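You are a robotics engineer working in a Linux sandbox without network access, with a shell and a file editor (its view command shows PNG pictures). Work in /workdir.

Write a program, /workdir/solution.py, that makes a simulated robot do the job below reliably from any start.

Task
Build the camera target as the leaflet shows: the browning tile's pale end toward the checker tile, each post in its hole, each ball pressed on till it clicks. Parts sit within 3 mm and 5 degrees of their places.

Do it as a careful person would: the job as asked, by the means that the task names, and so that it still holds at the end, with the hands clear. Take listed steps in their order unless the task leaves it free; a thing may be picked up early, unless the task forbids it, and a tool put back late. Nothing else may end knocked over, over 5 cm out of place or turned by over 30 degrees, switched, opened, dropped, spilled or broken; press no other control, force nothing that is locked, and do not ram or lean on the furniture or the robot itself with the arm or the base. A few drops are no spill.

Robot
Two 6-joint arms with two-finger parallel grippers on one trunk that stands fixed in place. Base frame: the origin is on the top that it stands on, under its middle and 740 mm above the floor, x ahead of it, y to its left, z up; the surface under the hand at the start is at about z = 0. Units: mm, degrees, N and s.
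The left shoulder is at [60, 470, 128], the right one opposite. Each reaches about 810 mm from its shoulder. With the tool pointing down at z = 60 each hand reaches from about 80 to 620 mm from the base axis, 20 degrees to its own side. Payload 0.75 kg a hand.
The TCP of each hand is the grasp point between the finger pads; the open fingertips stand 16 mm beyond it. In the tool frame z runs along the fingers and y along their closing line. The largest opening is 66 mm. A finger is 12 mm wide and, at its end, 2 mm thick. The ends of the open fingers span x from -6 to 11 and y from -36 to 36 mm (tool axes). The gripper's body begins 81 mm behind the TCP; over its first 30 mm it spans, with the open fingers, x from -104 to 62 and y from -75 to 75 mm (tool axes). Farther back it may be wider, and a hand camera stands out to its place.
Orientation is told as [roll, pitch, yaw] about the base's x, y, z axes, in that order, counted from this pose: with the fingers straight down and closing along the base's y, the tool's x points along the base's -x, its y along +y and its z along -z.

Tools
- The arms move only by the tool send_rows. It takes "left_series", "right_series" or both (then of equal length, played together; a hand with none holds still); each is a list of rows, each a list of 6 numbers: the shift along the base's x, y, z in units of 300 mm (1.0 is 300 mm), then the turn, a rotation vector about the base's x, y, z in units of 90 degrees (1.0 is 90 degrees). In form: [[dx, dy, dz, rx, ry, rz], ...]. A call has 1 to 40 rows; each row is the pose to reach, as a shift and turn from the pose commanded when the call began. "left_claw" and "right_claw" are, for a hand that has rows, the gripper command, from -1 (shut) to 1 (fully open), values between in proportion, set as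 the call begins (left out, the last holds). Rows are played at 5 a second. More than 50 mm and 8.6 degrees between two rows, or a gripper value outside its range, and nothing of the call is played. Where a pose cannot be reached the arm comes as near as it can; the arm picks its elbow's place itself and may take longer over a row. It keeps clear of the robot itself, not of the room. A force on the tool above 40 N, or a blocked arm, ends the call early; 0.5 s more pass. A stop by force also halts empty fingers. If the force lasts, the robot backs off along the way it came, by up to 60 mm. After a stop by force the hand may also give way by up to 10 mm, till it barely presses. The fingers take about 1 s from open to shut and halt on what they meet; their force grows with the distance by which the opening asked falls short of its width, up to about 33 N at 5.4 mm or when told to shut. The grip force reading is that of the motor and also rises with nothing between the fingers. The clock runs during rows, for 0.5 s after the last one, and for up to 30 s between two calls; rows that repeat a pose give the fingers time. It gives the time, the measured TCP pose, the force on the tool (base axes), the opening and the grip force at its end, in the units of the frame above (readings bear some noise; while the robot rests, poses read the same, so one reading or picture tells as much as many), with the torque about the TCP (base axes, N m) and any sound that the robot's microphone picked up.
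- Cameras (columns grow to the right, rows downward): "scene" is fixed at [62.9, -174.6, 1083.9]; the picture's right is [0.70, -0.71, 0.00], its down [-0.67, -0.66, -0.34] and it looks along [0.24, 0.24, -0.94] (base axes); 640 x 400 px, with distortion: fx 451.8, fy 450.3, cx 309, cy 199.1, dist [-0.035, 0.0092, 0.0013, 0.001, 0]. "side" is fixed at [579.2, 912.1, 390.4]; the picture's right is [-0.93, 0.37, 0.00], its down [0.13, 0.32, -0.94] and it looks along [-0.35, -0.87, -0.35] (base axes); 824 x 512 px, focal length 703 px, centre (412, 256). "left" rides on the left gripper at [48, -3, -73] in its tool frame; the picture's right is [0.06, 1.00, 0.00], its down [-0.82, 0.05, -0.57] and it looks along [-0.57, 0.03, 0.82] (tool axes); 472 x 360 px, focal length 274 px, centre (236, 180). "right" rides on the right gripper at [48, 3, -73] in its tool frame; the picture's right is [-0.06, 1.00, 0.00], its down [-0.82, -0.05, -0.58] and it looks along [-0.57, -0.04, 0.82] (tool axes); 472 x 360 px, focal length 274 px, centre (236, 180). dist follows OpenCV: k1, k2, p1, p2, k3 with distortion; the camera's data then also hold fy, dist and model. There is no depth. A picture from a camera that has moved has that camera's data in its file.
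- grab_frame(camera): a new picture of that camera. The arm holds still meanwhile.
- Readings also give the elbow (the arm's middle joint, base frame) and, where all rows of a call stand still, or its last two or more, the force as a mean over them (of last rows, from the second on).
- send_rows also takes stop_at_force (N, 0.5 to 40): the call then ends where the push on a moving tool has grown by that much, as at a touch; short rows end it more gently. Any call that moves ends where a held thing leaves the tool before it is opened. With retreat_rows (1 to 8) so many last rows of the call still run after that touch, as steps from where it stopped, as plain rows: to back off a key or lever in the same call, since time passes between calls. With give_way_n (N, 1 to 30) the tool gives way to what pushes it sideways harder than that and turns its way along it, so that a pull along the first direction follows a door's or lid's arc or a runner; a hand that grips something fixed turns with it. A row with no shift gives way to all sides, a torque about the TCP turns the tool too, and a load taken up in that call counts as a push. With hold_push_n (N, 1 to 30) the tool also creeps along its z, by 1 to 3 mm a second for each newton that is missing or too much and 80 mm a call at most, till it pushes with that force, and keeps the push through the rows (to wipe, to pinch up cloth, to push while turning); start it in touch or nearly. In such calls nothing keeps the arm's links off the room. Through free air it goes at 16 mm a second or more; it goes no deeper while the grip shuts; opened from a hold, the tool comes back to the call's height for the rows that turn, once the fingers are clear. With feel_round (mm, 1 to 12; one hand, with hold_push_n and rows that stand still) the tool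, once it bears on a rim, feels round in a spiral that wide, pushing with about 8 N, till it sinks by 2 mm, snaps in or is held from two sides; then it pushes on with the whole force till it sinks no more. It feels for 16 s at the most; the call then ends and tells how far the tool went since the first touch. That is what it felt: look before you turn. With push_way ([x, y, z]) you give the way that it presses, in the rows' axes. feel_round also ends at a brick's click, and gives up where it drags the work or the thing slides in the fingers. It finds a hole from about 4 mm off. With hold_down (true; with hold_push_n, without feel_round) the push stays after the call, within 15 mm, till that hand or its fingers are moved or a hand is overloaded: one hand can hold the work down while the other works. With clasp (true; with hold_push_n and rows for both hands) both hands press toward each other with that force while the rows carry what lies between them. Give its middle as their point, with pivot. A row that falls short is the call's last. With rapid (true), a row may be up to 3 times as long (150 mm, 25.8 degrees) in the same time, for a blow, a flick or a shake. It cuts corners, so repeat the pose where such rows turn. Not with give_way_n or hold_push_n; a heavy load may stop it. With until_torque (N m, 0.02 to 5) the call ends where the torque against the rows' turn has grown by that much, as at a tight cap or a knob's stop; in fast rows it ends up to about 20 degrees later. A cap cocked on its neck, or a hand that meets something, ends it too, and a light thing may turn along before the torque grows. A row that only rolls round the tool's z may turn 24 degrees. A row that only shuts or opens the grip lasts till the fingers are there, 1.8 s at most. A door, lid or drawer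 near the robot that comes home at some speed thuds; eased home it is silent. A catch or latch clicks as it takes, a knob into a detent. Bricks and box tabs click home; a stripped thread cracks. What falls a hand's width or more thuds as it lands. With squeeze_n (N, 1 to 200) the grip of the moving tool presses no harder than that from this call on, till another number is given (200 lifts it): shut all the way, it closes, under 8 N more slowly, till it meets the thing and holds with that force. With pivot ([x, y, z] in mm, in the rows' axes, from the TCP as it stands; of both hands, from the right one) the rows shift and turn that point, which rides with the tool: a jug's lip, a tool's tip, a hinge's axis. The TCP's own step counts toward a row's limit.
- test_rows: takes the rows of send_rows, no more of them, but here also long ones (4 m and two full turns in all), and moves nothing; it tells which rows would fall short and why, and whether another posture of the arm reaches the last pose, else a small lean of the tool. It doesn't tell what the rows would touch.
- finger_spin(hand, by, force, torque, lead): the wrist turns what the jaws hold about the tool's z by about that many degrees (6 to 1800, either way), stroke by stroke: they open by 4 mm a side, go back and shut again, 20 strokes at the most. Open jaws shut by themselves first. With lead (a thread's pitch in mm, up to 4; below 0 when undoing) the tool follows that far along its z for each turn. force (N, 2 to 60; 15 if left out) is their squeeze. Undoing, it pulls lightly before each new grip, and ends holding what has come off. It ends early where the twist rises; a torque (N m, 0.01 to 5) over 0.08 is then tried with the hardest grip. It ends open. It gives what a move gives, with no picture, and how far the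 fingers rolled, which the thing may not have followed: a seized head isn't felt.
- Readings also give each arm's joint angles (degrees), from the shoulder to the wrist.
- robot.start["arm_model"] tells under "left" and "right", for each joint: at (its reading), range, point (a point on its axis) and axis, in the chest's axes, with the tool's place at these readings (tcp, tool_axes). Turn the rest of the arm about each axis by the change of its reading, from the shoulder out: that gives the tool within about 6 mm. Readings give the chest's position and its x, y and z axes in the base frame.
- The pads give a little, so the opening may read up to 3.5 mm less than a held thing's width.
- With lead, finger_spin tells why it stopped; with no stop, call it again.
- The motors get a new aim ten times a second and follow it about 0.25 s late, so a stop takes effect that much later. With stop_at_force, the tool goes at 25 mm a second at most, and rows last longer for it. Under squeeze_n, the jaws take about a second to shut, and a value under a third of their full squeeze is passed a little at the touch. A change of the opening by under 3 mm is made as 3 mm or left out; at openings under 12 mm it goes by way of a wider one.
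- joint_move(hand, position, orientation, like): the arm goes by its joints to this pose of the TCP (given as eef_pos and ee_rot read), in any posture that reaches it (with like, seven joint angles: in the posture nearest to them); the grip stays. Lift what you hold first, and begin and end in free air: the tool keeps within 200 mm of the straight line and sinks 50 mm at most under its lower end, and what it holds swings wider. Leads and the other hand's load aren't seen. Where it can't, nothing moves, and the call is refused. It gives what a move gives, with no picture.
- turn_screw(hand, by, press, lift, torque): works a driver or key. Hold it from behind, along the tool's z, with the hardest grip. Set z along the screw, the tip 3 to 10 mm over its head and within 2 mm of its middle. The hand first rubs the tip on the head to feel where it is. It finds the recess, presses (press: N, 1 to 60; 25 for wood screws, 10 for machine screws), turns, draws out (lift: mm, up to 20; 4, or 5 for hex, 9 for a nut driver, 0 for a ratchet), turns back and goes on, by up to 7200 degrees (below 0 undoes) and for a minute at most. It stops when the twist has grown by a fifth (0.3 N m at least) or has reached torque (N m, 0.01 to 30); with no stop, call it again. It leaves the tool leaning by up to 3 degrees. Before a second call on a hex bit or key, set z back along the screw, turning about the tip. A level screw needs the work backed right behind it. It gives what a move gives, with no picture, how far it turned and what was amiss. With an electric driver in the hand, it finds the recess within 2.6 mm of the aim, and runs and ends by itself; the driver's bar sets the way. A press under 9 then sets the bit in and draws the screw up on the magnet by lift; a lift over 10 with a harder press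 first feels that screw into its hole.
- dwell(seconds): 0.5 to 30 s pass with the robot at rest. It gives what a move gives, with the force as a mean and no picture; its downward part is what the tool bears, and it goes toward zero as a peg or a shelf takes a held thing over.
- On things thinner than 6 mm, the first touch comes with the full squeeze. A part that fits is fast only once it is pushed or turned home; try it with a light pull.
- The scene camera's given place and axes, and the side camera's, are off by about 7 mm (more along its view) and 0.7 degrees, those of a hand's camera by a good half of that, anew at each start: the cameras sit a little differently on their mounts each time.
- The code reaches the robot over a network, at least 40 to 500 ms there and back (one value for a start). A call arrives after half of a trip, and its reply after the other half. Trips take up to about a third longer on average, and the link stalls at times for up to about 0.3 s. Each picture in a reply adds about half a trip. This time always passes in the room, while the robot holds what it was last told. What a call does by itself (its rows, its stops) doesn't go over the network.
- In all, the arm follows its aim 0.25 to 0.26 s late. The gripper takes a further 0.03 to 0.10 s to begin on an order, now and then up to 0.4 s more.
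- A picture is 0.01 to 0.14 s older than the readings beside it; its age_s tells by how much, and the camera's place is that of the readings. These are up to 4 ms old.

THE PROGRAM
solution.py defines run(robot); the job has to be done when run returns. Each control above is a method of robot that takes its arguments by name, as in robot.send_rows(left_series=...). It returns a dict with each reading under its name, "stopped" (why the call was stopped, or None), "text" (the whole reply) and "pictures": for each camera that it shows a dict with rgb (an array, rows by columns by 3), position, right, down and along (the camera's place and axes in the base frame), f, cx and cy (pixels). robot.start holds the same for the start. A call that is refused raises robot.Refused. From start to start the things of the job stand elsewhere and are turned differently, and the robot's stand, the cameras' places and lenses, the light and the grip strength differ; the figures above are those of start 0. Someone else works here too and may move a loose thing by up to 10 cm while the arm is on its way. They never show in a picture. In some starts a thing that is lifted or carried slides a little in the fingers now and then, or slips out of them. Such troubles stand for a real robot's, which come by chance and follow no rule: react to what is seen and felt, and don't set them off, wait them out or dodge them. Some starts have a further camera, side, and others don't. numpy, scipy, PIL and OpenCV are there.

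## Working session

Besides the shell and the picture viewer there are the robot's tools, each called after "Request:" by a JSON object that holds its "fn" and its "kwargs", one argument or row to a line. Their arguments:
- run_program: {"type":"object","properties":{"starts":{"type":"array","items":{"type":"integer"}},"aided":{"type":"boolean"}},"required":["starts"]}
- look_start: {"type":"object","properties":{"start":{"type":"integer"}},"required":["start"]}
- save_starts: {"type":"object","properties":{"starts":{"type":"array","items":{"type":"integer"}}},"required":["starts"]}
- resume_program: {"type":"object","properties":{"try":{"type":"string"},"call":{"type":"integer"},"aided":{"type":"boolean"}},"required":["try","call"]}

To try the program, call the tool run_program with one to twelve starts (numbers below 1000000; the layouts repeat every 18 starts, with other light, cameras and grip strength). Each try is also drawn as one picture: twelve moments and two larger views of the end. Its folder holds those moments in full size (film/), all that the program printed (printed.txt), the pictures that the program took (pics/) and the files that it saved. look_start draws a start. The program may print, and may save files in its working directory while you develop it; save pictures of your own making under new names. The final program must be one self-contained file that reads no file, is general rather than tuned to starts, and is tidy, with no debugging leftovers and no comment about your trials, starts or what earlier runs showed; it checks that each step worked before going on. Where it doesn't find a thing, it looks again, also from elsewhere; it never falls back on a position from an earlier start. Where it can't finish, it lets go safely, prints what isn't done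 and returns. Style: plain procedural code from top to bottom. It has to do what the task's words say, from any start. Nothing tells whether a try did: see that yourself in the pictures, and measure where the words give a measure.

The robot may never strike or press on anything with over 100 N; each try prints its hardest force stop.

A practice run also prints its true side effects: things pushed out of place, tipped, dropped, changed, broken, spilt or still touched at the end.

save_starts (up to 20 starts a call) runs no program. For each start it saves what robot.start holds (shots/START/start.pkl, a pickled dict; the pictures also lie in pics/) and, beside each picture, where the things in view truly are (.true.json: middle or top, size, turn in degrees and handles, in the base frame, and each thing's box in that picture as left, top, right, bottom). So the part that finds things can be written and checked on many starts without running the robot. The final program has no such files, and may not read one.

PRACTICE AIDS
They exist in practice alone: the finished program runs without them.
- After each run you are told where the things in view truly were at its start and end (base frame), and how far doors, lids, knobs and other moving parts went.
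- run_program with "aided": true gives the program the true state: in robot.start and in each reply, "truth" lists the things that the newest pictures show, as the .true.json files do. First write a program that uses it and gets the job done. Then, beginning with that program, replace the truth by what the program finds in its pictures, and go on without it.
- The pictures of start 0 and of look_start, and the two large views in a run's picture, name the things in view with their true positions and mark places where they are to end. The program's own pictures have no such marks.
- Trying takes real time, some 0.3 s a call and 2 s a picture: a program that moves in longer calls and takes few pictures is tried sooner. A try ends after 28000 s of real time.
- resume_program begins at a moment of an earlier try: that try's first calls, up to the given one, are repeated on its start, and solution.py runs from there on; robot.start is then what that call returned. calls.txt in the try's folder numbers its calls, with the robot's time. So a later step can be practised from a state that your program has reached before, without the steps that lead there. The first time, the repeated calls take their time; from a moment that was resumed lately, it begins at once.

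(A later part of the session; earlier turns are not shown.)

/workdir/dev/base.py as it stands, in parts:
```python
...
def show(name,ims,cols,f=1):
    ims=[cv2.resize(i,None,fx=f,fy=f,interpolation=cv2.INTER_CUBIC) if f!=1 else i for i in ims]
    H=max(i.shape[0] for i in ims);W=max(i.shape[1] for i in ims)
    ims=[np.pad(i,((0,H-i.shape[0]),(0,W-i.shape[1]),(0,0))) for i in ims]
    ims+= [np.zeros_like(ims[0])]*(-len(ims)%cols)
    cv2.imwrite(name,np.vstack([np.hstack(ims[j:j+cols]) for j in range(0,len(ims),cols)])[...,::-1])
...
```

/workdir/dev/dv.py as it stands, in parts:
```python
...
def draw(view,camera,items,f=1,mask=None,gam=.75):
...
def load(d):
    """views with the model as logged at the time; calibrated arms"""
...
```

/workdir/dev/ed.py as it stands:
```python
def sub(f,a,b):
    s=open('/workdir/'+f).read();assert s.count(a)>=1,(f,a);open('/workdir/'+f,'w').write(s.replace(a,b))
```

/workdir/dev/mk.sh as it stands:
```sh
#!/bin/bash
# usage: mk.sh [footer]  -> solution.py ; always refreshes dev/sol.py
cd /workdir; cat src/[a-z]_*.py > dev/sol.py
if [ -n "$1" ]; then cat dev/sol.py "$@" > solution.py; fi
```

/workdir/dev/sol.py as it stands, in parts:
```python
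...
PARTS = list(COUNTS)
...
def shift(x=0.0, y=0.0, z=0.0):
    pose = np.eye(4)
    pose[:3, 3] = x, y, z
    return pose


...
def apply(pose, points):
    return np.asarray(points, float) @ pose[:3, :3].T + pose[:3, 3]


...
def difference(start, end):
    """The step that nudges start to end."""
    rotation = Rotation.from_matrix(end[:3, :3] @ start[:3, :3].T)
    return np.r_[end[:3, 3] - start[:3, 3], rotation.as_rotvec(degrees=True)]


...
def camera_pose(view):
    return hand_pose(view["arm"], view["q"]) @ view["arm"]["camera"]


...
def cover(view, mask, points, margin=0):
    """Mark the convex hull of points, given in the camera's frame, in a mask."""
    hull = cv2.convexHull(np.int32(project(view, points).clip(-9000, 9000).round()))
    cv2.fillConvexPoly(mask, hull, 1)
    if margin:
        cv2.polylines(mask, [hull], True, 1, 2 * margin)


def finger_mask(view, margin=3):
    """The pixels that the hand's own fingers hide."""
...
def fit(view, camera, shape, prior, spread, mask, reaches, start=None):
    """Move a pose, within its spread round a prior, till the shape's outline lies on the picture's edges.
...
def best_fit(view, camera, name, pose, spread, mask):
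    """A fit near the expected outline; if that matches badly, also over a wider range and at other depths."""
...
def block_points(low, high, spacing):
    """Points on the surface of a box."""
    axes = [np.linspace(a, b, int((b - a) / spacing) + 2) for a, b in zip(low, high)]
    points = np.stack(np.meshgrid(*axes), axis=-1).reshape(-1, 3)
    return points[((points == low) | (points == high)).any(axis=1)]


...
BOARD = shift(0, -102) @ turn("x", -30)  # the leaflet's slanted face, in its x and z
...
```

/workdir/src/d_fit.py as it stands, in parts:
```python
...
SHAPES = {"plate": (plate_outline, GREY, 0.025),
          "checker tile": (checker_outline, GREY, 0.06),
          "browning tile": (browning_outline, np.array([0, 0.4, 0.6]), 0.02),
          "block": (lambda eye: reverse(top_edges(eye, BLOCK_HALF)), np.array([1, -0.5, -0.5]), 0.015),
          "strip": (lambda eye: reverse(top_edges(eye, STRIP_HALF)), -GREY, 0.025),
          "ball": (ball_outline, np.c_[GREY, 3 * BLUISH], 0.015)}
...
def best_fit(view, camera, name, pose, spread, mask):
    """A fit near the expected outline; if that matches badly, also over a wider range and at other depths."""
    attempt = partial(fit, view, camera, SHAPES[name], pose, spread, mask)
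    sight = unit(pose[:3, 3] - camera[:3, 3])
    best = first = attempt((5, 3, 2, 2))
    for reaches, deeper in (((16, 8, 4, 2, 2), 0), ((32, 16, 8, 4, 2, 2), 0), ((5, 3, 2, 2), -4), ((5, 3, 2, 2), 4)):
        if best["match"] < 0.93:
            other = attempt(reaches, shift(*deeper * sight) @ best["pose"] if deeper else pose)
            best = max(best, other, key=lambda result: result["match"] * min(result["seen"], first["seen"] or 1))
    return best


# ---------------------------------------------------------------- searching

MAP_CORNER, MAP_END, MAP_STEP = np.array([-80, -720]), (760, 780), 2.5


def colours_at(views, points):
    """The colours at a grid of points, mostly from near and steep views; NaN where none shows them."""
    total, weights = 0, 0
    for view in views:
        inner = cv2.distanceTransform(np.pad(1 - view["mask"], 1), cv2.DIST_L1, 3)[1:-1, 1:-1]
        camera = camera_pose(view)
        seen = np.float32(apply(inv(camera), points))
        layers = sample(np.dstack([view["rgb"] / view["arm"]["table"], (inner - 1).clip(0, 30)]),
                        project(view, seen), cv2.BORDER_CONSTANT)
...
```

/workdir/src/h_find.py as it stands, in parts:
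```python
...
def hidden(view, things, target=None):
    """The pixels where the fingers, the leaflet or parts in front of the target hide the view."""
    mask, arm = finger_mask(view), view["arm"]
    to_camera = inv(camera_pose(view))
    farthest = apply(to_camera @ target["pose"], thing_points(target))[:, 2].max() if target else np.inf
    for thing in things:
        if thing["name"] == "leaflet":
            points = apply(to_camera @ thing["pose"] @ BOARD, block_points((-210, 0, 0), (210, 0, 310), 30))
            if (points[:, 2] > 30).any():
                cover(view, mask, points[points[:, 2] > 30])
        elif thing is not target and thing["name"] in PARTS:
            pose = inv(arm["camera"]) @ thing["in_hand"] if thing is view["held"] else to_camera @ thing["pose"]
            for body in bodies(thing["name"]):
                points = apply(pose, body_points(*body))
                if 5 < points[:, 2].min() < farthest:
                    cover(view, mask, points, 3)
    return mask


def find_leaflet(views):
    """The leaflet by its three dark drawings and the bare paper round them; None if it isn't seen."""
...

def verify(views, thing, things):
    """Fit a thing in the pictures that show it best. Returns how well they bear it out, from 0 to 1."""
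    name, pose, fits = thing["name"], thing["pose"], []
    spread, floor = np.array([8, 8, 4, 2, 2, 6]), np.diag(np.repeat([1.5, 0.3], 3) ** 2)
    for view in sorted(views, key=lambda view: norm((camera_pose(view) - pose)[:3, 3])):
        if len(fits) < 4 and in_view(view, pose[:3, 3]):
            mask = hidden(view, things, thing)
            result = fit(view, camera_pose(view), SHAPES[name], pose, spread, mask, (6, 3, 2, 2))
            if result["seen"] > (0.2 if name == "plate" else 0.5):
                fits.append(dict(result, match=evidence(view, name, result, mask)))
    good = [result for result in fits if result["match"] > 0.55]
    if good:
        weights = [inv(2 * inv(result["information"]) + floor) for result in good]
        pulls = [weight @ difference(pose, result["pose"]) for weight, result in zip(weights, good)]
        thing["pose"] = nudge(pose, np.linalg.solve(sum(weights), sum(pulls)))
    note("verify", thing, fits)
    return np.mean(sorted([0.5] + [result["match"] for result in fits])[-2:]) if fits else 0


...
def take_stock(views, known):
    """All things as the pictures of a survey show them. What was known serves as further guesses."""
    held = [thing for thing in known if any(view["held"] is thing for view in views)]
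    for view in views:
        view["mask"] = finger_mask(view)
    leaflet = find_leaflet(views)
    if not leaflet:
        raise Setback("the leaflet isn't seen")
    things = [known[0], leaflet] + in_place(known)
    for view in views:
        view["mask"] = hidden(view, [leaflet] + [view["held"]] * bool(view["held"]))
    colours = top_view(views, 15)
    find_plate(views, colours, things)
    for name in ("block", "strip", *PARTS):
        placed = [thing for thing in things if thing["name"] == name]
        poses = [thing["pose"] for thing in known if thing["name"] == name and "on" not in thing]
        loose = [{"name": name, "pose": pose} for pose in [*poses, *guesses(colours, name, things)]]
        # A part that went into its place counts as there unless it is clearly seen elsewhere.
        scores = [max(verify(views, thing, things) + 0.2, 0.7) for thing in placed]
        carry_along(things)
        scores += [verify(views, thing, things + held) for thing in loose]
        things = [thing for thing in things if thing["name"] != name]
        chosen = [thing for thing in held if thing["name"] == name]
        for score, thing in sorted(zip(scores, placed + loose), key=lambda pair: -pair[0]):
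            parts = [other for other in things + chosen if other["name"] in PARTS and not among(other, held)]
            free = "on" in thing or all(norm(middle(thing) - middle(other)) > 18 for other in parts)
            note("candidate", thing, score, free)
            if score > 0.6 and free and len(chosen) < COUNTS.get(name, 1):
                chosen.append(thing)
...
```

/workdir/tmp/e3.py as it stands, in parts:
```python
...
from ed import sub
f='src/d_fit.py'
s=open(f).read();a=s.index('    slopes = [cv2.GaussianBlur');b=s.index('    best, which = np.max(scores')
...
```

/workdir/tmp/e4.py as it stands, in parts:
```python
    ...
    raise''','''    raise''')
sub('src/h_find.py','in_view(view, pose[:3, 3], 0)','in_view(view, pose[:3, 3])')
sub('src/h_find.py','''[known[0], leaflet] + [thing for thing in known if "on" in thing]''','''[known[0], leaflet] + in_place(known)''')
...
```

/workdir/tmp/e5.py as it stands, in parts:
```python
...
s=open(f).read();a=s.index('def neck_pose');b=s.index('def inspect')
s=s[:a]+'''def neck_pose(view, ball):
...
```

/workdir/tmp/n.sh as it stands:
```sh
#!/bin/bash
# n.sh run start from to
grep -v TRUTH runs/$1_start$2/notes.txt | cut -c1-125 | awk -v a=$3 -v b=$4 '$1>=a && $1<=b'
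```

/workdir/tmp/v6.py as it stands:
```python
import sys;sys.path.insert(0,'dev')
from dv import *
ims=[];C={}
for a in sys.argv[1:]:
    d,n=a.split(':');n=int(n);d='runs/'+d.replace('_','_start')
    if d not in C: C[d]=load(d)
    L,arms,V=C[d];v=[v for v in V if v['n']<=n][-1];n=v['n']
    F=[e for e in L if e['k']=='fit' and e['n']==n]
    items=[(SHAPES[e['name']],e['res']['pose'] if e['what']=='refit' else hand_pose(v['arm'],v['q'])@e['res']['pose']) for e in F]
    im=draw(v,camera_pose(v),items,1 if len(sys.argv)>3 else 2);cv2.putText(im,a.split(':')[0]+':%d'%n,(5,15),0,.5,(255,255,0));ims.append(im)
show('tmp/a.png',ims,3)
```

```bash
cd /workdir; tmp/n.sh 018 74 255 300 | grep -v -E "cand|leaflet"; echo ...; tmp/n.sh 018 74 380 480 | grep -v -E "cand|leaflet"
```

```text
255    lower [-0.2 -0.7  6.9]
256    lower [-0.2 -0.7  0.2]
257    press 4 [-0.8 -0.2 -0.2]
261    refit blue  m0.78 s0.64 [ 0.1 -0.2 -0.7  0.8  0.4  0. ]
261    miss [ 0.1 -0.2 -0.7  0.8  0.4  0. ]
261 PLAN red post [180.8 396.3  15.9] -> plate left 60.0 cost 7.1 419.8
263    refit red p m0.93 s1.00 [ 0.   0.7 -2.7  1.3 -0.  -0. ]
265    refit red p m0.91 s0.93 [ 0.2 -0.7  3.2 -0.8  0.   0.1]
268    refit red p m0.93 s1.00 [ 0.1 -0.  -0.3 -0.1  0.   0. ]
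270    gap 14.5
272    held red p m0.93 s0.86 [-1.   0.3 -0.3  0.3  0.1 -0.5]
274    refit plate m0.79 s0.20 [ 0.1  0.1  0.5  0.  -0.   0. ]
276    held red p m0.97 s0.86 [-0.1  0.  -0.8 -0.  -0.3  0. ]
276    refit plate m1.00 s0.06 [ 0.3  0.5 -0.2 -0.  -0.   0. ]
279    held red p m0.96 s0.86 [-0.  0.  0. -0. -0.  0.]
279    refit plate m0.93 s0.05 [ 0.3 -0.1  0.3 -0.   0.  -0. ]
280    at [ 0.4  0.2 15.8] [0. 0.]
281    lower [ 0.7 -1.2 13.9]
282    lower [ 0.6 -0.  15.6]
283    held red p m0.99 s0.86 [-0.  -0.1  0.1  0.1 -0.1 -0.1]
283    refit plate m0.93 s0.10 [-0.4 -0.4 -0.3 -0.   0.   0. ]
287    at [ 0.3  0.7 16.8] [-0.  0.]
288    lower [-0.9 -0.3 12.6]
289    lower [-0.5  0.4 17.6]
290    held red p m0.99 s0.86 [-0.   0.   0.  -0.  -0.   0.1]
290    refit plate m0.96 s0.09 [ 0.2  0.1 -0.2  0.   0.   0. ]
294    at [-1.  -1.6 16.6] [-0.2 -1.1]
295    lower [-0.6 -0.8 13.3]
296    lower [ 0.2 -0.7 18. ]
297    held red p m0.98 s0.85 [ 0.   0.   0.  -0.   0.   0.1]
297    refit plate m0.93 s0.08 [-0.   0.1  0.2  0.  -0.  -0.1]
300    at [ 0.9  2.4 16.6] [0.7 1.4]
...
380    lower [ 0.1  0.  12.8]
381    lower [ 1.9 -0.6 20. ]
382    held red p m0.99 s0.85 [ 0.   0.  -0.  -0.   0.1  0. ]
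382    refit plate m0.97 s0.06 [ 0.1  0.4  0.1  0.  -0.  -0.1]
383    at [ 0.5 -2.4 17.5] [ 0.8 -2.6]
384    lower [ 0.4 -0.3 14.2]
385    lower [ 1.8 -1.4 20.4]
386    held red p m0.99 s0.86 [ 0.   0.  -0.  -0.   0.1  0. ]
386    refit plate m0.94 s0.06 [ 0.  -0.   0.2  0.  -0.  -0. ]
389    at [ 0.9  5.2 16.4] [0.8 4.7]
390    lower [ 0.1 -0.5 13.9]
391    lower [ 0.4 -0.2 19.4]
391 SETBACK the red post won't go into its place
440 STOCK lacking [] placed 6
440 PLAN red post [181.1 396.2  16.1] -> plate left 60.0 cost 2.8 629.1
442    refit plate m0.79 s0.21 [ 0.  -0.5 -0.1  0.   0.   0. ]
444    held red p m0.96 s0.85 [ 0.1 -0.  -0.3  0.   0.3 -0. ]
444    refit plate m1.00 s0.05 [ 0.1  0.6 -0.1 -0.  -0.   0. ]
448    held red p m0.96 s0.85 [-0.  -0.   0.2  0.  -0.1 -0. ]
448    refit plate m0.92 s0.04 [ 0.3  0.4  0.2 -0.  -0.  -0.1]
452    at [ 0.3  0.3 15.1] [0. 0.]
453    lower [-0.4 -0.1 13.7]
454    lower [ 0.4 -0.3 20. ]
455    held red p m0.98 s0.86 [-0.   0.   0.   0.  -0.1 -0. ]
455    refit plate m0.94 s0.06 [-0.1 -0.  -0.1  0.   0.  -0.1]
458    at [-0.3  0.4 18.4] [-0.  0.]
459    lower [-0.2 -0.3 14.3]
460    lower [ 0.6 -0.7 17.3]
461    held red p m0.99 s0.86 [-0.  0. -0. -0. -0.  0.]
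461    refit plate m0.93 s0.08 [-0.3 -0.4 -0.2 -0.   0.   0. ]
462    at [ 0.1 -1.5 17.2] [-0.2 -1.1]
463    lower [ 0.9 -1.2 14.1]
464    lower [-0.3 -0.4 17.3]
465    held red p m0.99 s0.86 [ 0. -0.  0.  0. -0. -0.]
465    refit plate m0.93 s0.08 [ 0.4 -0.1  0.  -0.   0.   0.1]
468    at [ 0.5  1.2 16.5] [0.7 1.4]
469    lower [-0.5 -0.6 14.3]
470    lower [-0.2  0.2 18.1]
471    held red p m0.98 s0.86 [ 0.  -0.  -0.1  0.   0.  -0. ]
471    refit plate m0.93 s0.08 [-0.1  0.2 -0.   0.  -0.  -0. ]
474    at [-0.3  0.2 17.6] [-0.9 -0.7]
475    lower [-0.6 -0.2 10.6]
476    lower [-1.1 -0.2  7.1]
477    lower [-1.1 -0.2  0.3]
478    press 4 [-1.  -0.3  0.3]
```

```bash
cd /workdir; python tmp/v6.py 018_75:251 018_75:253 018_75:255 018_75:310 018_75:365 018_75:416 018_75:425 018_75:621 018_74:279 018_74:283 018_74:386 018_74:471; grep -v TRUTH runs/018_start74/notes.txt | awk '$1>=279 && $1<=391' | grep -E " at |lower" | cut -c1-60 | paste - - - | cut -c1-150
```

```text
280    at [ 0.4  0.2 15.8] [0. 0.]	281    lower [ 0.7 -1.2 13.9]	282    lower [ 0.6 -0.  15.6]
287    at [ 0.3  0.7 16.8] [-0.  0.]	288    lower [-0.9 -0.3 12.6]	289    lower [-0.5  0.4 17.6]
294    at [-1.  -1.6 16.6] [-0.2 -1.1]	295    lower [-0.6 -0.8 13.3]	296    lower [ 0.2 -0.7 18. ]
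300    at [ 0.9  2.4 16.6] [0.7 1.4]	301    lower [ 0.5  0.7 14.2]	302    lower [ 0.6  1.7 18.5]
304    at [-0.  -1.4 18.1] [-0.9 -0.7]	305    lower [-0.3 -0.5 12.5]	306    lower [-0.9 -0.1 17.7]
310    at [-0.1 -1.2 16.9] [ 0.6 -0.8]	311    lower [ 0.9 -0.9 14.3]	312    lower [ 0.1 -0.1 18.4]
315    at [ 0.1  2.7 15.8] [0.2 2.3]	316    lower [-0.  -0.5 14.5]	317    lower [ 0.8  0.1 19.8]
321    at [-0.3 -1.9 17.1] [-1.  -2.7]	322    lower [ 1.  -0.3 14.1]	323    lower [-0.  -0.7 17.6]
327    at [ 1.1  1.2 18.3] [1.4 1.5]	328    lower [ 1.  -1.5 13.9]	329    lower [-0.  -1.2 16.8]
333    at [-2.   0.8 16.8] [-1.   0.6]	334    lower [ 0.1 -0.9 12.7]	335    lower [ 1.7 -1.  18.4]
339    at [ 0.1 -2.7 17. ] [ 0.  -2.8]	340    lower [ 0.5 -0.7 14.2]	341    lower [ 0.5 -1.5 17.2]
345    at [ 0.6  2.8 18. ] [1.1 3.6]	346    lower [-0.1 -0.7 14. ]	347    lower [-0.8 -0.5 16.2]
351    at [-1.1 -2.2 17.4] [-1.7 -2.5]	352    lower [ 1.3 -0.7 14.3]	353    lower [ 2.  -0.5 17.7]
356    at [ 1.5 -1.  18.2] [ 1.5 -0.1]	357    lower [ 0.5 -1.3 14.1]	358    lower [ 2.1 -1.  18.9]
361    at [-0.7  3.  15.8] [-0.4  2.8]	362    lower [ 0.1 -1.  14.2]	363    lower [ 0.9 -1.3 18.1]
368    at [-1.3 -4.4 16.9] [-1.  -4.2]	369    lower [-0.4 -0.1 14.1]	370    lower [-0.3  1.1 17.7]
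374    at [ 1.8  3.  17.2] [2.  3.4]	375    lower [-0.4 -0.3 14.2]	376    lower [-1.5  0.4 18.6]
379    at [-1.4  0.3 17.3] [-1.9 -0.7]	380    lower [ 0.1  0.  12.8]	381    lower [ 1.9 -0.6 20. ]
383    at [ 0.5 -2.4 17.5] [ 0.8 -2.6]	384    lower [ 0.4 -0.3 14.2]	385    lower [ 1.8 -1.4 20.4]
389    at [ 0.9  5.2 16.4] [0.8 4.7]	390    lower [ 0.1 -0.5 13.9]	391    lower [ 0.4 -0.2 19.4]
```

View /workdir/tmp/a.png

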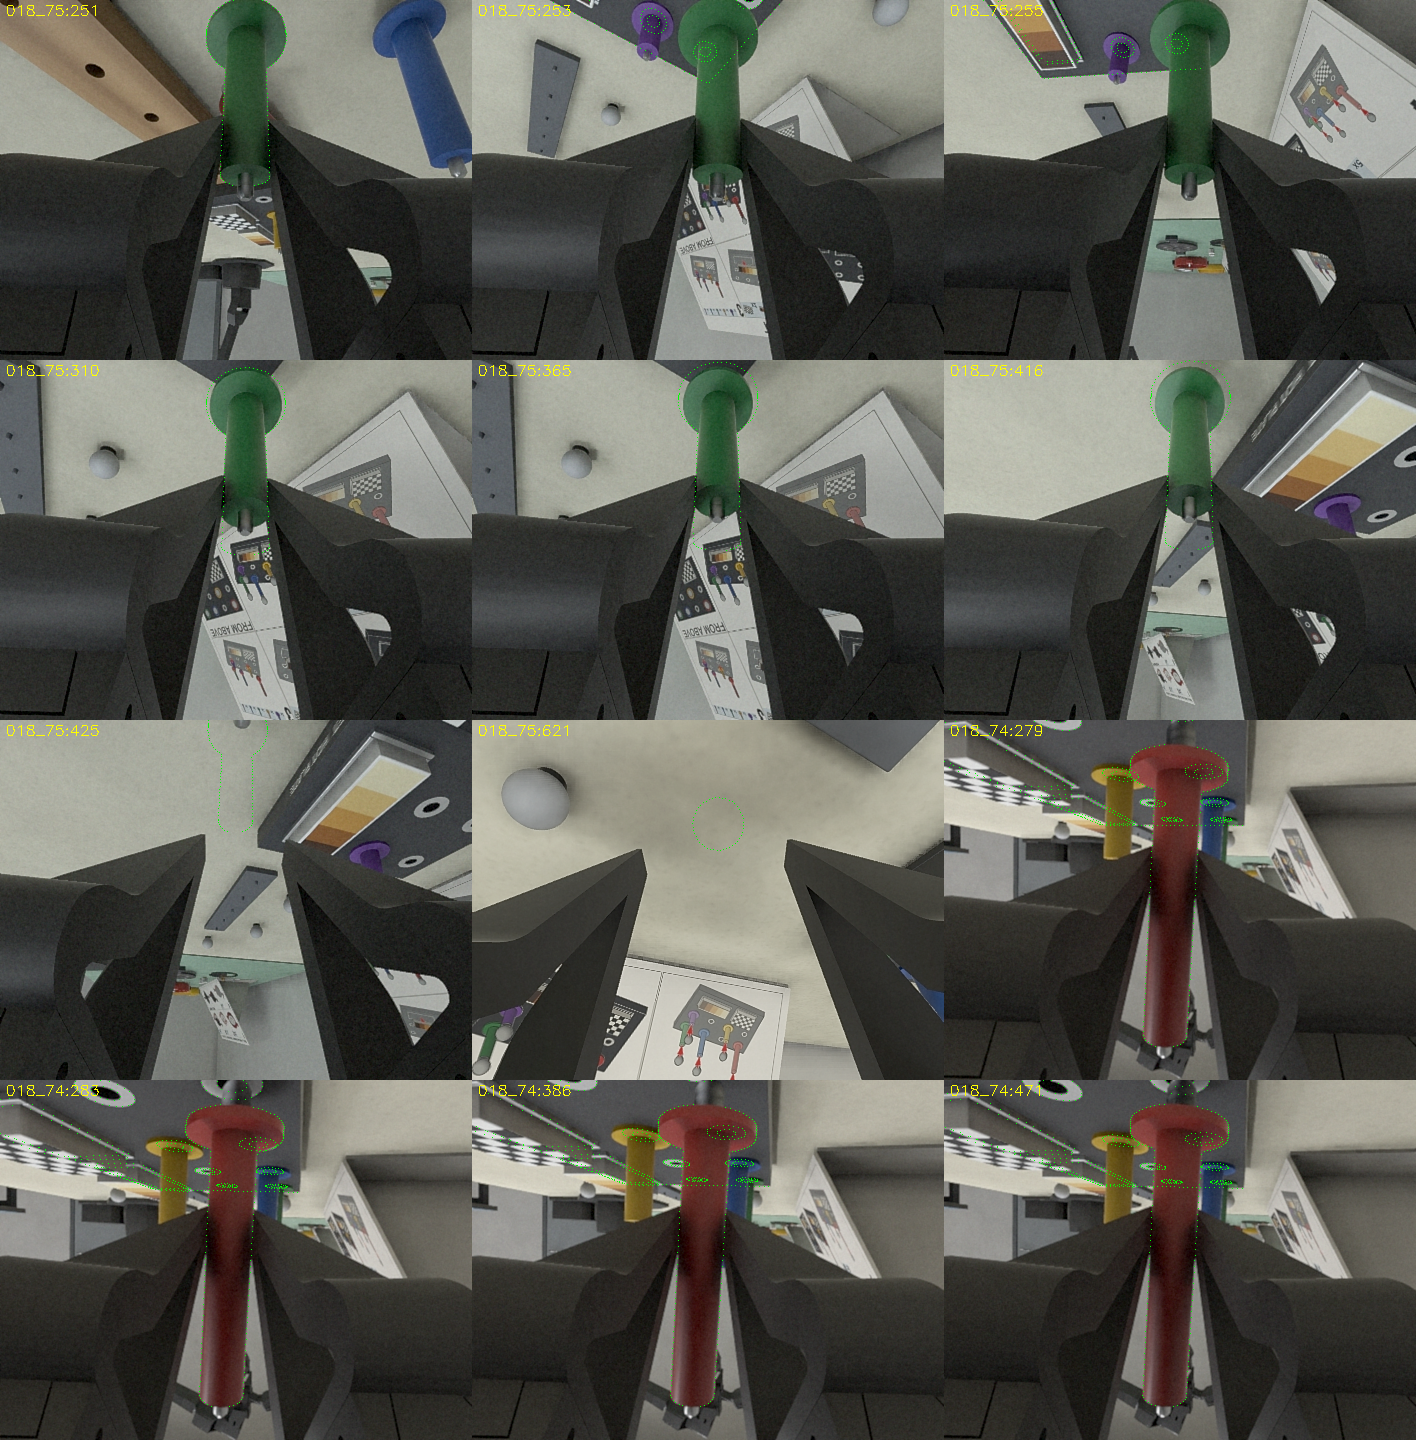

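```bash
cd /workdir; grep -l "left the tool" runs/*/printed.txt | while read f; do d=$(dirname $f); echo "== $d"; grep -n "left the tool" $f | cut -c1-90 | head -4; done; ls runs/018_start86; grep -v TRUTH runs/018_start86/notes.txt | awk '$1>=300 && $1<=380' | grep -v -E "cand (block|strip|check|brown)|leaflet" | cut -c1-130
```

```text
== runs/015_start61
2:STOP 328 stopped in row 4 (left hand): the held thing left the tool; the commanded pose 
3:Setback 328 the left arm stopped: stopped in row 4 (left hand): the held thing left the 
== runs/015_start69
1:STOP 80 stopped in row 4 (right hand): the held thing left the tool; the commanded pose 
2:Setback 80 the right arm stopped: stopped in row 4 (right hand): the held thing left the
== runs/018_start75
1:STOP 190 stopped in row 4 (left hand): the held thing left the tool; the commanded pose 
2:Setback: the left arm stopped: stopped in row 4 (left hand): the held thing left the too
== runs/018_start86
3:STOP 316 stopped in row 7 (left hand): the held thing left the tool; the commanded pose 
4:Setback: the left arm stopped: stopped in row 7 (left hand): the held thing left the too
calls.txt
film
film.png
log.pkl
notes.txt
pics
printed.txt
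solution.py
300    refit blue  m0.81 s1.00 [ 0.9 -0.7  0.5 -1.3 -0.5  0. ]
300    miss [ 0.9 -0.7  0.5 -1.3 -0.5  0. ]
300 PLAN red post [441.6 313.9  13.5] -> plate left 60.0 cost 8.7 578.2
302    refit red p m0.93 s1.00 [-0.4 -0.5 -0.8 -0.8 -0.2  0.1]
304    refit red p m0.99 s1.00 [ 0.2  0.8  4.2  0.6  0.1 -0. ]
308    refit red p m0.99 s1.00 [ 0.2 -0.1 -0.2  0.3  0.1 -0.1]
313    gap 14.6
315    held red p m0.95 s0.85 [ 0.4  0.9  1.2  0.1  0.2 -0.2]
316 SETBACK the left arm stopped: stopped in row 7 (left hand): the held thing left the tool; the commanded pose is now the measur
366    cand red post [548.5 280.2  14.5] 96  0.96 True [0.96, 0.95, 0.9, 0.92]
366    cand red post [509.5 364.8  13. ] 93  0.62 False [0.6, 0.64, 0.56, 0.54]
366    cand blue post [220.2  75.3  22. ] 0 on 1.13 True [0.97, 0.89, 0.83, 0.61]
366    cand green post [280.   79.6  22. ] 0 on 1.09 True [0.81, 0.91, 0.75, 0.88]
366    cand yellow post [163.9  21.2  22. ] 0 on 1.12 True [0.84, 0.9, 0.93, 0.85]
366    cand purple post [283.6  29.7  22. ] 0 on 1.17 True [0.98, 0.94, 0.96, 0.91]
366    cand ball [ 218.5 -445.6   15.6] 0  0.91 True [0.93, 0.77, 0.88, 0.75]
366    cand ball [ 257.5 -296.6   22.8] 0  0.88 True [0.81, 0.37, 0.91, 0.84]
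366    cand ball [ 100.3 -210.2   14.8] 0  0.88 True [0.83, 0.91, 0.84]
366    cand ball [ 257.5 -296.5   23.1] 0  0.87 False [0.83, 0.35, 0.91, 0.83]
366    cand ball [ 148.  -366.5   14.9] 0  0.85 True [0.92, 0.7, 0.78]
366    cand ball [ 147.9 -366.5   14.8] 0  0.84 False [0.91, 0.68, 0.78]
366    cand ball [388.4  31.3  13.1] 0  0.83 True [0.68, 0.79, 0.8, 0.85]
366    cand ball [ 217.6 -444.4   16.2] 0  0.82 False [0.73, 0.8, 0.85, 0.75]
366    cand ball [390.1  30.6  13.9] 0  0.82 False [0.7, 0.77, 0.66, 0.88]
366    cand ball [  99.1 -206.3   17.2] 0  0.77 False [0.7, 0.69, 0.84]
366 STOCK lacking [] placed 6
366 PLAN red post [548.5 280.2  14.5] -> plate left 60.0 cost 8.8 682.6
368    refit red p m0.92 s1.00 [-0.5 -0.7 -2.6 -0.8 -0.4  0.3]
370    refit red p m0.93 s1.00 [ 0.3  0.3  3.8  1.   0.4 -0.2]
372    refit red p m0.92 s1.00 [-0.  -0.4 -0.1  0.1  0.  -0. ]
377    gap 14.6
379    held red p m0.96 s0.83 [-0.6  0.   0.4  0.1  0.1 -0.2]
```

```bash
cd /workdir; python - <<'E'
import glob,re,numpy as np
# held refits that show jumps (slides) or low matches
for f in sorted(glob.glob('runs/01[5-8]_*/notes.txt')):
    for l in open(f):
        m=re.match(r'(\d+)\s+held (.{4,5}) m([\d.]+) s([\d.]+) \[(.*)\]',l)
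        if m:
            v=np.array(m[5].split(),float)
            if float(m[3])<0.7 or np.linalg.norm(v[:3])>3 or abs(v[4])>3: print(f[5:-10],l.strip())
E
```

```text
015_start54 307    held purpl m0.94 s0.57 [ 1.8  0.  -0.8 -0.   4.9  0. ]
015_start54 376    held purpl m0.98 s0.58 [ 2.  -0.  -0.8  0.1  6.2 -0. ]
015_start67 419    held purpl m1.00 s0.70 [ 7.5 -0.8 -4.4 -0.4 -0.3 -0.4]
015_start71 257    held green m0.69 s0.72 [ 0.1 -0.   0.1  0.1 -0.2 -0. ]
015_start71 260    held green m0.69 s0.72 [ 0.1  0.  -0.1  0.   0.1 -0. ]
015_start71 417    held red p m0.96 s0.85 [ 1.1 -0.2 -4.1  0.1 -0.9 -0.3]
015_start71 453    held ball m0.89 s0.58 [ 1.9  0.3 -2.4 -0.   0.  -0. ]
016_start59 263    held blue  m0.69 s0.57 [ 1.6 -0.1  0.   0.1  2.7 -0. ]
016_start67 204    held blue  m0.83 s0.66 [ 1.  -0.   3.5  0.2 -0.3 -0. ]
016_start67 243    held purpl m1.00 s0.74 [-1.  -0.   1.4 -0.  -4.   0.1]
016_start67 304    held red p m0.99 s0.59 [ 2.5  1.2 -3.6  0.   1.2  0.1]
016_start67 329    held red p m0.74 s0.85 [-0.2 -1.2  1.9 -0.  -3.5  0. ]
016_start67 333    held red p m0.61 s0.85 [-0.2  0.1  0.4 -0.  -0.2  0.1]
016_start67 336    held red p m0.64 s0.86 [-0.2  0.1  0.4 -0.  -0.2  0. ]
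016_start67 345    held red p m0.60 s0.85 [-0.1 -0.   0.1  0.  -0.1 -0. ]
016_start67 349    held red p m0.64 s0.86 [-0.2  0.   0.4 -0.  -0.2  0. ]
016_start67 356    held red p m0.68 s0.86 [-0.3  0.1  0.5 -0.  -0.3  0. ]
016_start67 361    held red p m0.64 s0.86 [-0. -0.  0.  0.  0. -0.]
016_start67 365    held red p m0.67 s0.86 [ 0.1 -0.  -0.1  0.   0.1 -0. ]
016_start67 369    held red p m0.63 s0.86 [-0.1  0.   0.1  0.  -0.  -0. ]
016_start67 429    held red p m0.55 s0.86 [-0.3  0.1  0.4 -0.   0.6  0.1]
016_start67 431    held red p m0.60 s0.86 [-0.2  0.1  0.3 -0.  -0.2  0.1]
016_start67 435    held red p m0.61 s0.86 [-0.  -0.   0.1  0.  -0.1 -0. ]
016_start67 439    held red p m0.64 s0.86 [-0.3  0.1  0.5 -0.  -0.3  0. ]
016_start67 444    held red p m0.64 s0.86 [-0.2  0.   0.4 -0.  -0.2  0. ]
016_start67 448    held red p m0.60 s0.86 [-0.2  0.   0.1  0.   0.5 -0. ]
016_start67 453    held red p m0.63 s0.86 [-0.3  0.1  0.4 -0.  -0.2  0. ]
016_start67 458    held red p m0.62 s0.87 [-0.2  0.   0.5 -0.  -0.2  0. ]
016_start67 463    held red p m0.61 s0.87 [-0.2  0.1  0.3 -0.  -0.2  0. ]
016_start67 525    held red p m0.47 s0.85 [-0.4  0.1 -0.4 -0.   3.5  0.1]
016_start67 582    held red p m0.45 s0.85 [-0.5  0.3 -0.1 -0.1  6.2  0.2]
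017_start73 231    held red p m1.00 s0.39 [ 3.4 -0.7 -0.3  0.  -1.1  0.1]
018_start74 563    held ball m1.00 s0.58 [ 1.6 -0.5 -2.6  0.  -0.   0. ]
018_start75 310    held green m0.35 s0.78 [-2.7  0.1  0.   0.4  3.2 -0.3]
018_start75 365    held green m0.20 s0.72 [-1.1  0.1  0.4  0.2  3.1 -0.1]
018_start75 416    held green m0.18 s0.71 [-0.7  0.2  0.3  0.1  3.1 -0.1]
018_start79 136    held check m0.90 s0.96 [ 1.7 -0.   3.  -0.1  0.5  0.1]
018_start79 280    held blue  m0.84 s0.70 [-0.5 -0.5  4.2  0.8 -0.7 -0.2]
018_start80 163    held yello m0.09 s0.62 [ 0.1 -0.6 -0.8 -0.3  1.3  0.1]
018_start80 430    held yello m1.00 s0.70 [-3.   1.1  3.8 -0.  -7.9  0.6]
018_start81 411    held ball m0.96 s0.56 [ 2.   0.6 -3.3 -0.   0.  -0. ]
018_start82 366    held ball m0.69 s0.60 [ 0.  -1.2 -0.4 -0.   0.   0. ]
018_start82 370    held ball m0.66 s0.60 [ 0.1  0.  -0.2 -0.   0.  -0. ]
018_start82 374    held ball m0.69 s0.60 [ 0.  -0.  -0.1 -0.   0.  -0. ]
018_start83 511    held ball m0.97 s0.62 [-2.8  1.5  0.3 -0.   0.  -0. ]
018_start84 259    held yello m0.99 s0.61 [ 0.9 -0.  -0.4  0.1  3.1 -0. ]
```

```bash
cd /workdir; python - <<'E'
import glob,re,numpy as np
rows=[];pl=[]
for f in sorted(glob.glob('runs/01[78]_*/notes.txt')+glob.glob('runs/016_*/notes.txt')):
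    cur=None;L=[l for l in open(f)]
    for i,l in enumerate(L):
        if ' PLAN ' in l: cur=l.split()[2:4]
        if re.match(r'\d+\s+at \[',l) and 'tile' not in cur[1]:
            hs=[]
            for k in L[i+1:i+6]:
                m=re.match(r'\d+\s+(lower|press \d+) \[(.*)\]',k)
                if not m: break
                hs.append(float(m[2].split()[2]))
            e=14 if cur[1]=='post' else 8
            rows.append((cur[1]=='post',hs[0]-e,hs[1]-e if len(hs)>1 else 99,f[5:-10],l.split()[0]))
        m=re.match(r'(\d+)\s+refit plate m([\d.]+) s([\d.]+)',l)
        if m and float(m[3])>0.02: pl.append((float(m[2]),float(m[3]),f[5:-10],m[1]))
for post in (True,False):
    R=[r for r in rows if r[0]==post];print('post' if post else 'ball',len(R))
    print(np.histogram([r[1] for r in R],np.arange(-6,2.1,.5))[0],np.arange(-6,2.1,.5))
    print([(round(r[1],1),round(r[2],1)) for r in sorted(R,key=lambda r:r[1]) if -2.8<r[1]<=-1.5])
print(len(pl),sorted(pl)[:25])
E
```

```text
post 236
[ 2  6  7 22 14  9 11 10 17 16 19 33 44  9  7  4] [-6.  -5.5 -5.  -4.5 -4.  -3.5 -3.  -2.5 -2.  -1.5 -1.  -0.5  0.   0.5
  1.   1.5  2. ]
[(-2.7, -5.7), (-2.6, -7.0), (-2.6, -6.1), (-2.5, -8.0), (-2.5, -5.9), (-2.5, -7.9), (-2.5, -6.0), (-2.5, -7.5), (-2.3, -7.1), (-2.3, -6.9), (-2.2, 3.3), (-2.2, 4.6), (-2.1, -7.7), (-2.0, -7.2), (-2.0, -7.6), (-2.0, -8.2), (-2.0, -7.8), (-1.9, -6.9), (-1.9, -6.8), (-1.9, -5.4), (-1.8, -7.6), (-1.8, -4.2), (-1.8, -5.6), (-1.8, -7.3), (-1.8, -9.7), (-1.7, 2.6), (-1.7, -1.8), (-1.7, -2.6), (-1.6, -2.6), (-1.6, -6.1), (-1.5, 3.7), (-1.5, -6.5), (-1.5, 3.8)]
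ball 123
[ 5  2 13 15 20 12  9  6  9  3  1  5  3 10  2  0] [-6.  -5.5 -5.  -4.5 -4.  -3.5 -3.  -2.5 -2.  -1.5 -1.  -0.5  0.   0.5
  1.   1.5  2. ]
[(-2.7, 5.0), (-2.7, -6.9), (-2.7, -6.4), (-2.6, -5.8), (-2.6, -6.8), (-2.5, -6.4), (-2.5, -5.5), (-2.4, -6.6), (-2.3, -6.6), (-2.2, -5.9), (-2.1, -6.2), (-1.9, -6.0), (-1.9, -7.1), (-1.9, -6.7), (-1.8, -5.5), (-1.8, -6.6), (-1.8, -6.5), (-1.7, -6.5), (-1.6, -7.1), (-1.6, -5.4), (-1.5, 2.6)]
873 [(0.74, 0.17, '018_start75', '521'), (0.79, 0.2, '018_start74', '274'), (0.79, 0.21, '018_start74', '442'), (0.8, 0.16, '018_start76', '272'), (0.81, 0.16, '018_start82', '266'), (0.82, 0.1, '016_start67', '580'), (0.84, 0.12, '018_start78', '252'), (0.85, 0.04, '018_start76', '220'), (0.85, 0.11, '016_start67', '523'), (0.85, 0.14, '016_start67', '458'), (0.86, 0.15, '018_start86', '392'), (0.86, 0.26, '018_start83', '88'), (0.87, 0.16, '018_start86', '387'), (0.87, 0.25, '018_start83', '83'), (0.88, 0.14, '016_start67', '453'), (0.88, 0.15, '016_start67', '463'), (0.89, 0.03, '018_start76', '85'), (0.89, 0.1, '018_start75', '85'), (0.89, 0.12, '018_start83', '451'), (0.89, 0.15, '016_start67', '448'), (0.89, 0.16, '018_start86', '396'), (0.9, 0.14, '016_start67', '255'), (0.9, 0.14, '018_start86', '168'), (0.9, 0.16, '018_start75', '111'), (0.9, 0.28, '018_start81', '312')]
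```

```bash
cd /workdir; cp -r src tmp/src_018; python - <<'E'
import sys;sys.path.insert(0,'dev')
from ed import sub
# --- the leaflet only masks the survey's pictures
sub('src/h_find.py','''    """The pixels where the fingers, the leaflet or parts in front of the target hide the view."""
    mask, arm = finger_mask(view), view["arm"]
''','''    """The pixels where the fingers, or parts in front of the target, hide the view."""
    mask, arm = finger_mask(view), view["arm"]
''')
sub('src/h_find.py','''        if thing["name"] == "leaflet":
            points = apply(to_camera @ thing["pose"] @ BOARD, block_points((-210, 0, 0), (210, 0, 310), 30))
            if (points[:, 2] > 30).any():
                cover(view, mask, points[points[:, 2] > 30])
        elif thing is not target and thing["name"] in PARTS:
''','''        if thing is not target and thing["name"] in PARTS:
''')
sub('src/h_find.py','''            mask = hidden(view, things, thing)
            result = fit(''','''            mask = view["mask"] | hidden(view, things, thing)
            result = fit(''')
sub('src/h_find.py','''    for view in views:
        view["mask"] = finger_mask(view)
    leaflet = find_leaflet(views)''','''    for view in views:
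        view["mask"] = hidden(view, [view["held"]] if view["held"] else [])
    leaflet = find_leaflet(views)''')
sub('src/h_find.py','''        view["mask"] = hidden(view, [leaflet] + [view["held"]] * bool(view["held"]))
''','''        paper = apply(inv(camera_pose(view)) @ leaflet["pose"] @ BOARD, block_points((-210, 0, 0), (210, 0, 310), 30))
        if (paper[:, 2] > 30).any():
            cover(view, view["mask"], paper[paper[:, 2] > 30])
''')
sub('src/h_find.py','''verify(views, thing, things + held)''','''verify(views, thing, things)''')
E
cat > /tmp/new.py <<'E'
def loose_fit(view, camera, name, pose, spread, mask):
    """The best fit within a spread, unless a far wider one, for a part that has slid or tipped, is clearly better."""
    result = best_fit(view, camera, name, pose, spread, mask)
    if result["match"] < 0.8:
        others = [best_fit(view, camera, name, pose @ shift(z=-slide), np.full(6, 6), mask) for slide in (0, 10, 20)]
        other = max(others, key=lambda other: other["match"] * min(other["seen"], result["seen"]))
        if other["match"] > max(result["match"] + 0.15, 0.7):
            return other
    return result
E
grep -n "in_hand\|held" src/h_find.py
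```

```text
12:            pose = inv(arm["camera"]) @ thing["in_hand"] if thing is view["held"] else to_camera @ thing["pose"]
105:    held = [thing for thing in known if any(view["held"] is thing for view in views)]
107:        view["mask"] = hidden(view, [view["held"]] if view["held"] else [])
127:        chosen = [thing for thing in held if thing["name"] == name]
129:            parts = [other for other in things + chosen if other["name"] in PARTS and not among(other, held)]
```

```bash
cd /workdir; python - <<'E'
import sys;sys.path.insert(0,'dev')
from ed import sub
sub('src/d_fit.py','''    return best


# ---------------------------------------------------------------- searching''','''    return best


def loose_fit(view, camera, name, pose, spread, mask):
    """The best fit within a spread, or a far wider one if it shows that the part has slid or tipped."""
    result = best_fit(view, camera, name, pose, spread, mask)
    if result["match"] < 0.8:
        others = [best_fit(view, camera, name, pose @ shift(z=-slide), np.maximum(spread, 2) * 3, mask)
                  for slide in (0, 10, 20)]
        other = max(others, key=lambda other: other["match"] * min(other["seen"], result["seen"]))
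        if other["match"] > max(result["match"] + 0.15, 0.7):
            return other
    return result


# ---------------------------------------------------------------- searching''')
E
dev/mk.sh; cat > tmp/l1.py <<'E'
import sys;sys.path.insert(0,'dev')
from dv import *
ims=[]
for d in sys.argv[1:]:
    L,arms,V=load(d)
    for e in L:
        if e['k']=='fit' and e['name']!='plate' and e['res']['match']<0.8 and e['res']['seen']>0:
            v=[v for v in V if v['n']<=e['n']][-1]
            held=e['what']=='held'
            cam=v['arm']['camera'] if held else camera_pose(v)
            t=time.time()
            r=loose_fit(v,cam,e['name'],e['prior'],[1,.5,1,1,3,1] if held else [5,5,3,1,1,4],finger_mask(v))
            dd=difference(e['res']['pose'],r['pose'])
            if r['match']>e['res']['match']+.1:
                print(d[5:],e['n'],e['what'],e['name'],'%.2f -> %.2f s%.2f'%(e['res']['match'],r['match'],r['seen']),dd.round(1),'%.1fs'%(time.time()-t))
                im=draw(v,cam,[(SHAPES[e['name']],r['pose'])]);cv2.putText(im,d[5:]+':%d'%e['n'],(5,15),0,.5,(255,255,0));ims.append(im)
if ims: show('tmp/a.png',ims[:16],4)
E
python tmp/l1.py runs/018_* runs/016_start67
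```

```text
018_start74 485 refit ball 0.58 -> 0.90 s1.00 [  5.2   2.5 -16.3  -0.    0.   -0.1] 0.4s
018_start74 596 held ball 0.79 -> 0.96 s0.58 [ 1.3 -0.2 -2.1  2.4 -3.8  1.4] 0.3s
018_start75 310 held green post 0.35 -> 0.96 s0.78 [ -2.2   0.4  11.1  -1.  -12.4   0.4] 0.5s
018_start75 365 held green post 0.20 -> 0.93 s0.82 [ -4.1   0.6  15.9  -1.  -14.4   0.4] 0.7s
018_start75 416 held green post 0.18 -> 1.00 s0.82 [ -4.5   0.4  15.9  -0.7 -14.4   0.4] 0.4s
018_start75 619 refit ball 0.73 -> 0.83 s1.00 [ 1.7  0.8 -7.7  0.  -0.  -0. ] 0.3s
018_start76 944 refit blue post 0.63 -> 0.83 s0.81 [-0.2 -0.1  9.2  0.1  0.2  0. ] 0.2s
018_start77 174 refit purple post 0.73 -> 0.92 s1.00 [ 1.2 -1.4 -1.9 -0.   0.  -0. ] 0.1s
018_start77 324 held ball 0.78 -> 0.93 s0.56 [-0.3  0.   0.4 -0.  -0.  -0. ] 0.6s
018_start78 333 refit ball 0.71 -> 0.90 s1.00 [ 1.9  2.6 -7.9 -2.3  0.7 -6.6] 0.4s
018_start78 402 refit ball 0.77 -> 0.88 s1.00 [-1.3 -1.3  6.3  2.  -0.3 11.7] 0.4s
018_start79 437 refit green post 0.75 -> 0.91 s0.45 [ 0.8  1.4 -1.6  0.   0.3 -0. ] 0.1s
018_start79 454 refit ball 0.69 -> 0.88 s1.00 [ -0.9   1.6   5.7  -0.7   3.6 -11.6] 0.5s
018_start80 152 refit purple post 0.75 -> 0.92 s1.00 [ 0.7 -1.  -1.4 -0.  -0.1  0. ] 0.2s
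018_start80 163 held yellow post 0.09 -> 1.00 s0.77 [ 6.3  0.4 23.1  0.7 -1.  -0.2] 0.5s
018_start80 310 refit yellow post 0.57 -> 0.89 s1.00 [ -2.1   2.   -9.3 -14.3 -12.8   0.4] 0.9s
018_start80 312 refit yellow post 0.67 -> 0.85 s1.00 [-0.7  1.5 -3.4 -5.5 -6.3 -1.6] 0.7s
018_start80 314 refit yellow post 0.34 -> 0.85 s1.00 [ -1.2   1.4  -0.4 -16.7 -15.   -2.5] 0.9s
018_start80 366 refit yellow post 0.65 -> 0.97 s1.00 [  0.8  -1.   -5.3 -14.6 -13.3   0.2] 0.4s
018_start80 370 refit yellow post 0.43 -> 1.00 s0.75 [  0.2  -0.2  -0.3 -13.8 -12.7   0.7] 0.6s
018_start80 424 refit yellow post 0.53 -> 0.99 s1.00 [ 1.9 -1.9 -1.5 -8.5 -3.8 -1.4] 0.4s
018_start80 426 refit yellow post 0.50 -> 0.99 s1.00 [ 3.1 -2.7 -2.9 -4.1 -7.4 -0.2] 0.4s
018_start80 539 refit purple post 0.75 -> 0.95 s1.00 [ 0.9  1.2 -2.3  0.2  0.1  0. ] 0.0s
018_start81 152 refit purple post 0.72 -> 0.89 s1.00 [ 1.  -1.5 -2.   0.1 -0.   0. ] 0.1s
018_start81 402 refit ball 0.56 -> 0.98 s1.00 [  4.5   1.  -18.   -0.    0.4  -2.3] 0.3s
018_start81 423 refit ball 0.75 -> 0.90 s1.00 [-0.3  1.4  4.1 -1.6  6.1 -8.9] 0.5s
018_start82 170 refit purple post 0.75 -> 0.91 s1.00 [ 1.  -1.2 -1.7 -0.  -0.2 -0. ] 0.2s
018_start82 323 refit ball 0.71 -> 0.83 s1.00 [ 0.5 -2.4 -8.5  0.  -0.   0. ] 0.7s
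018_start82 437 refit ball 0.56 -> 0.75 s1.00 [ 0.5  0.5  2.   2.1 -3.9  9.9] 0.6s
018_start82 464 refit ball 0.78 -> 0.90 s1.00 [-0.1  0.1  0.   0.  -0.   0. ] 0.2s
018_start83 191 refit purple post 0.70 -> 0.90 s1.00 [ 0.8 -1.5 -1.8 -0.1 -0.1 -0. ] 0.1s
018_start83 409 refit purple post 0.74 -> 0.95 s1.00 [ 0.5 -0.8 -3.   0.8  0.1 -0. ] 0.0s
018_start83 468 refit ball 0.75 -> 0.88 s1.00 [-0.3  1.1  3.5  2.6 -3.6  7.4] 0.4s
018_start84 559 refit ball 0.77 -> 0.88 s1.00 [-1.8 -0.8  5.7  1.4  0.8  8.7] 0.4s
018_start86 211 refit purple post 0.68 -> 0.82 s1.00 [ 1.  -2.2 -2.7  0.   0.  -0. ] 0.2s
018_start86 408 refit ball 0.79 -> 0.92 s1.00 [-0.5  0.1  4.9  0.1  0.1 -5.5] 0.4s
016_start67 333 held red post 0.61 -> 0.83 s0.84 [ 2.9 -0.8 -5.3 -0.6  3.2 -0.7] 0.7s
016_start67 336 held red post 0.64 -> 0.82 s0.85 [ 3.  -0.8 -5.6 -2.7  3.3 -1.4] 1.1s
016_start67 340 held red post 0.71 -> 0.81 s0.84 [ 2.7 -0.7 -5.  -1.4  2.9 -0.9] 0.9s
016_start67 349 held red post 0.64 -> 0.80 s0.85 [ 2.9 -0.8 -5.5 -0.9  3.3 -0.8] 1.0s
016_start67 356 held red post 0.68 -> 0.82 s0.85 [ 3.2 -0.9 -5.9  0.3  3.5 -0.5] 0.6s
016_start67 361 held red post 0.64 -> 0.79 s0.84 [ 3.2 -0.9 -6.   0.3  3.5 -0.5] 1.0s
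016_start67 365 held red post 0.67 -> 0.82 s0.85 [ 3.1 -0.8 -5.8  0.7  3.6 -0.3] 0.7s
016_start67 369 held red post 0.63 -> 0.78 s0.85 [ 3.2 -0.8 -5.9  0.8  3.5 -0.3] 0.9s
016_start67 429 held red post 0.55 -> 0.90 s0.85 [ 3.7 -1.  -6.8 -1.4  3.9 -1. ] 0.8s
016_start67 431 held red post 0.60 -> 0.83 s0.85 [ 3.9 -1.  -6.9  0.9  4.1 -0.4] 0.6s
016_start67 435 held red post 0.61 -> 0.83 s0.85 [ 3.9 -1.  -7.2 -1.4  4.3 -1. ] 0.7s
016_start67 439 held red post 0.64 -> 0.81 s0.85 [ 4.3 -1.1 -7.8 -2.1  4.5 -1.3] 0.9s
016_start67 444 held red post 0.64 -> 0.83 s0.85 [ 4.4 -1.1 -8.1  2.4  4.7 -0. ] 0.6s
016_start67 453 held red post 0.63 -> 0.87 s0.85 [ 4.9 -1.3 -8.8 -1.9  5.1 -1.4] 0.8s
016_start67 458 held red post 0.62 -> 0.84 s0.85 [ 5.  -1.3 -9.2 -1.3  5.3 -1.2] 0.9s
016_start67 463 held red post 0.61 -> 0.85 s0.85 [ 5.2 -1.4 -9.4 -0.4  5.4 -1. ] 0.8s
016_start67 525 held red post 0.47 -> 0.88 s0.85 [  5.9  -1.5 -10.3  -1.4   5.4  -1.2] 0.8s
016_start67 582 held red post 0.45 -> 0.85 s0.84 [  6.2  -1.7 -11.5   0.1   5.8  -0.8] 1.0s
```

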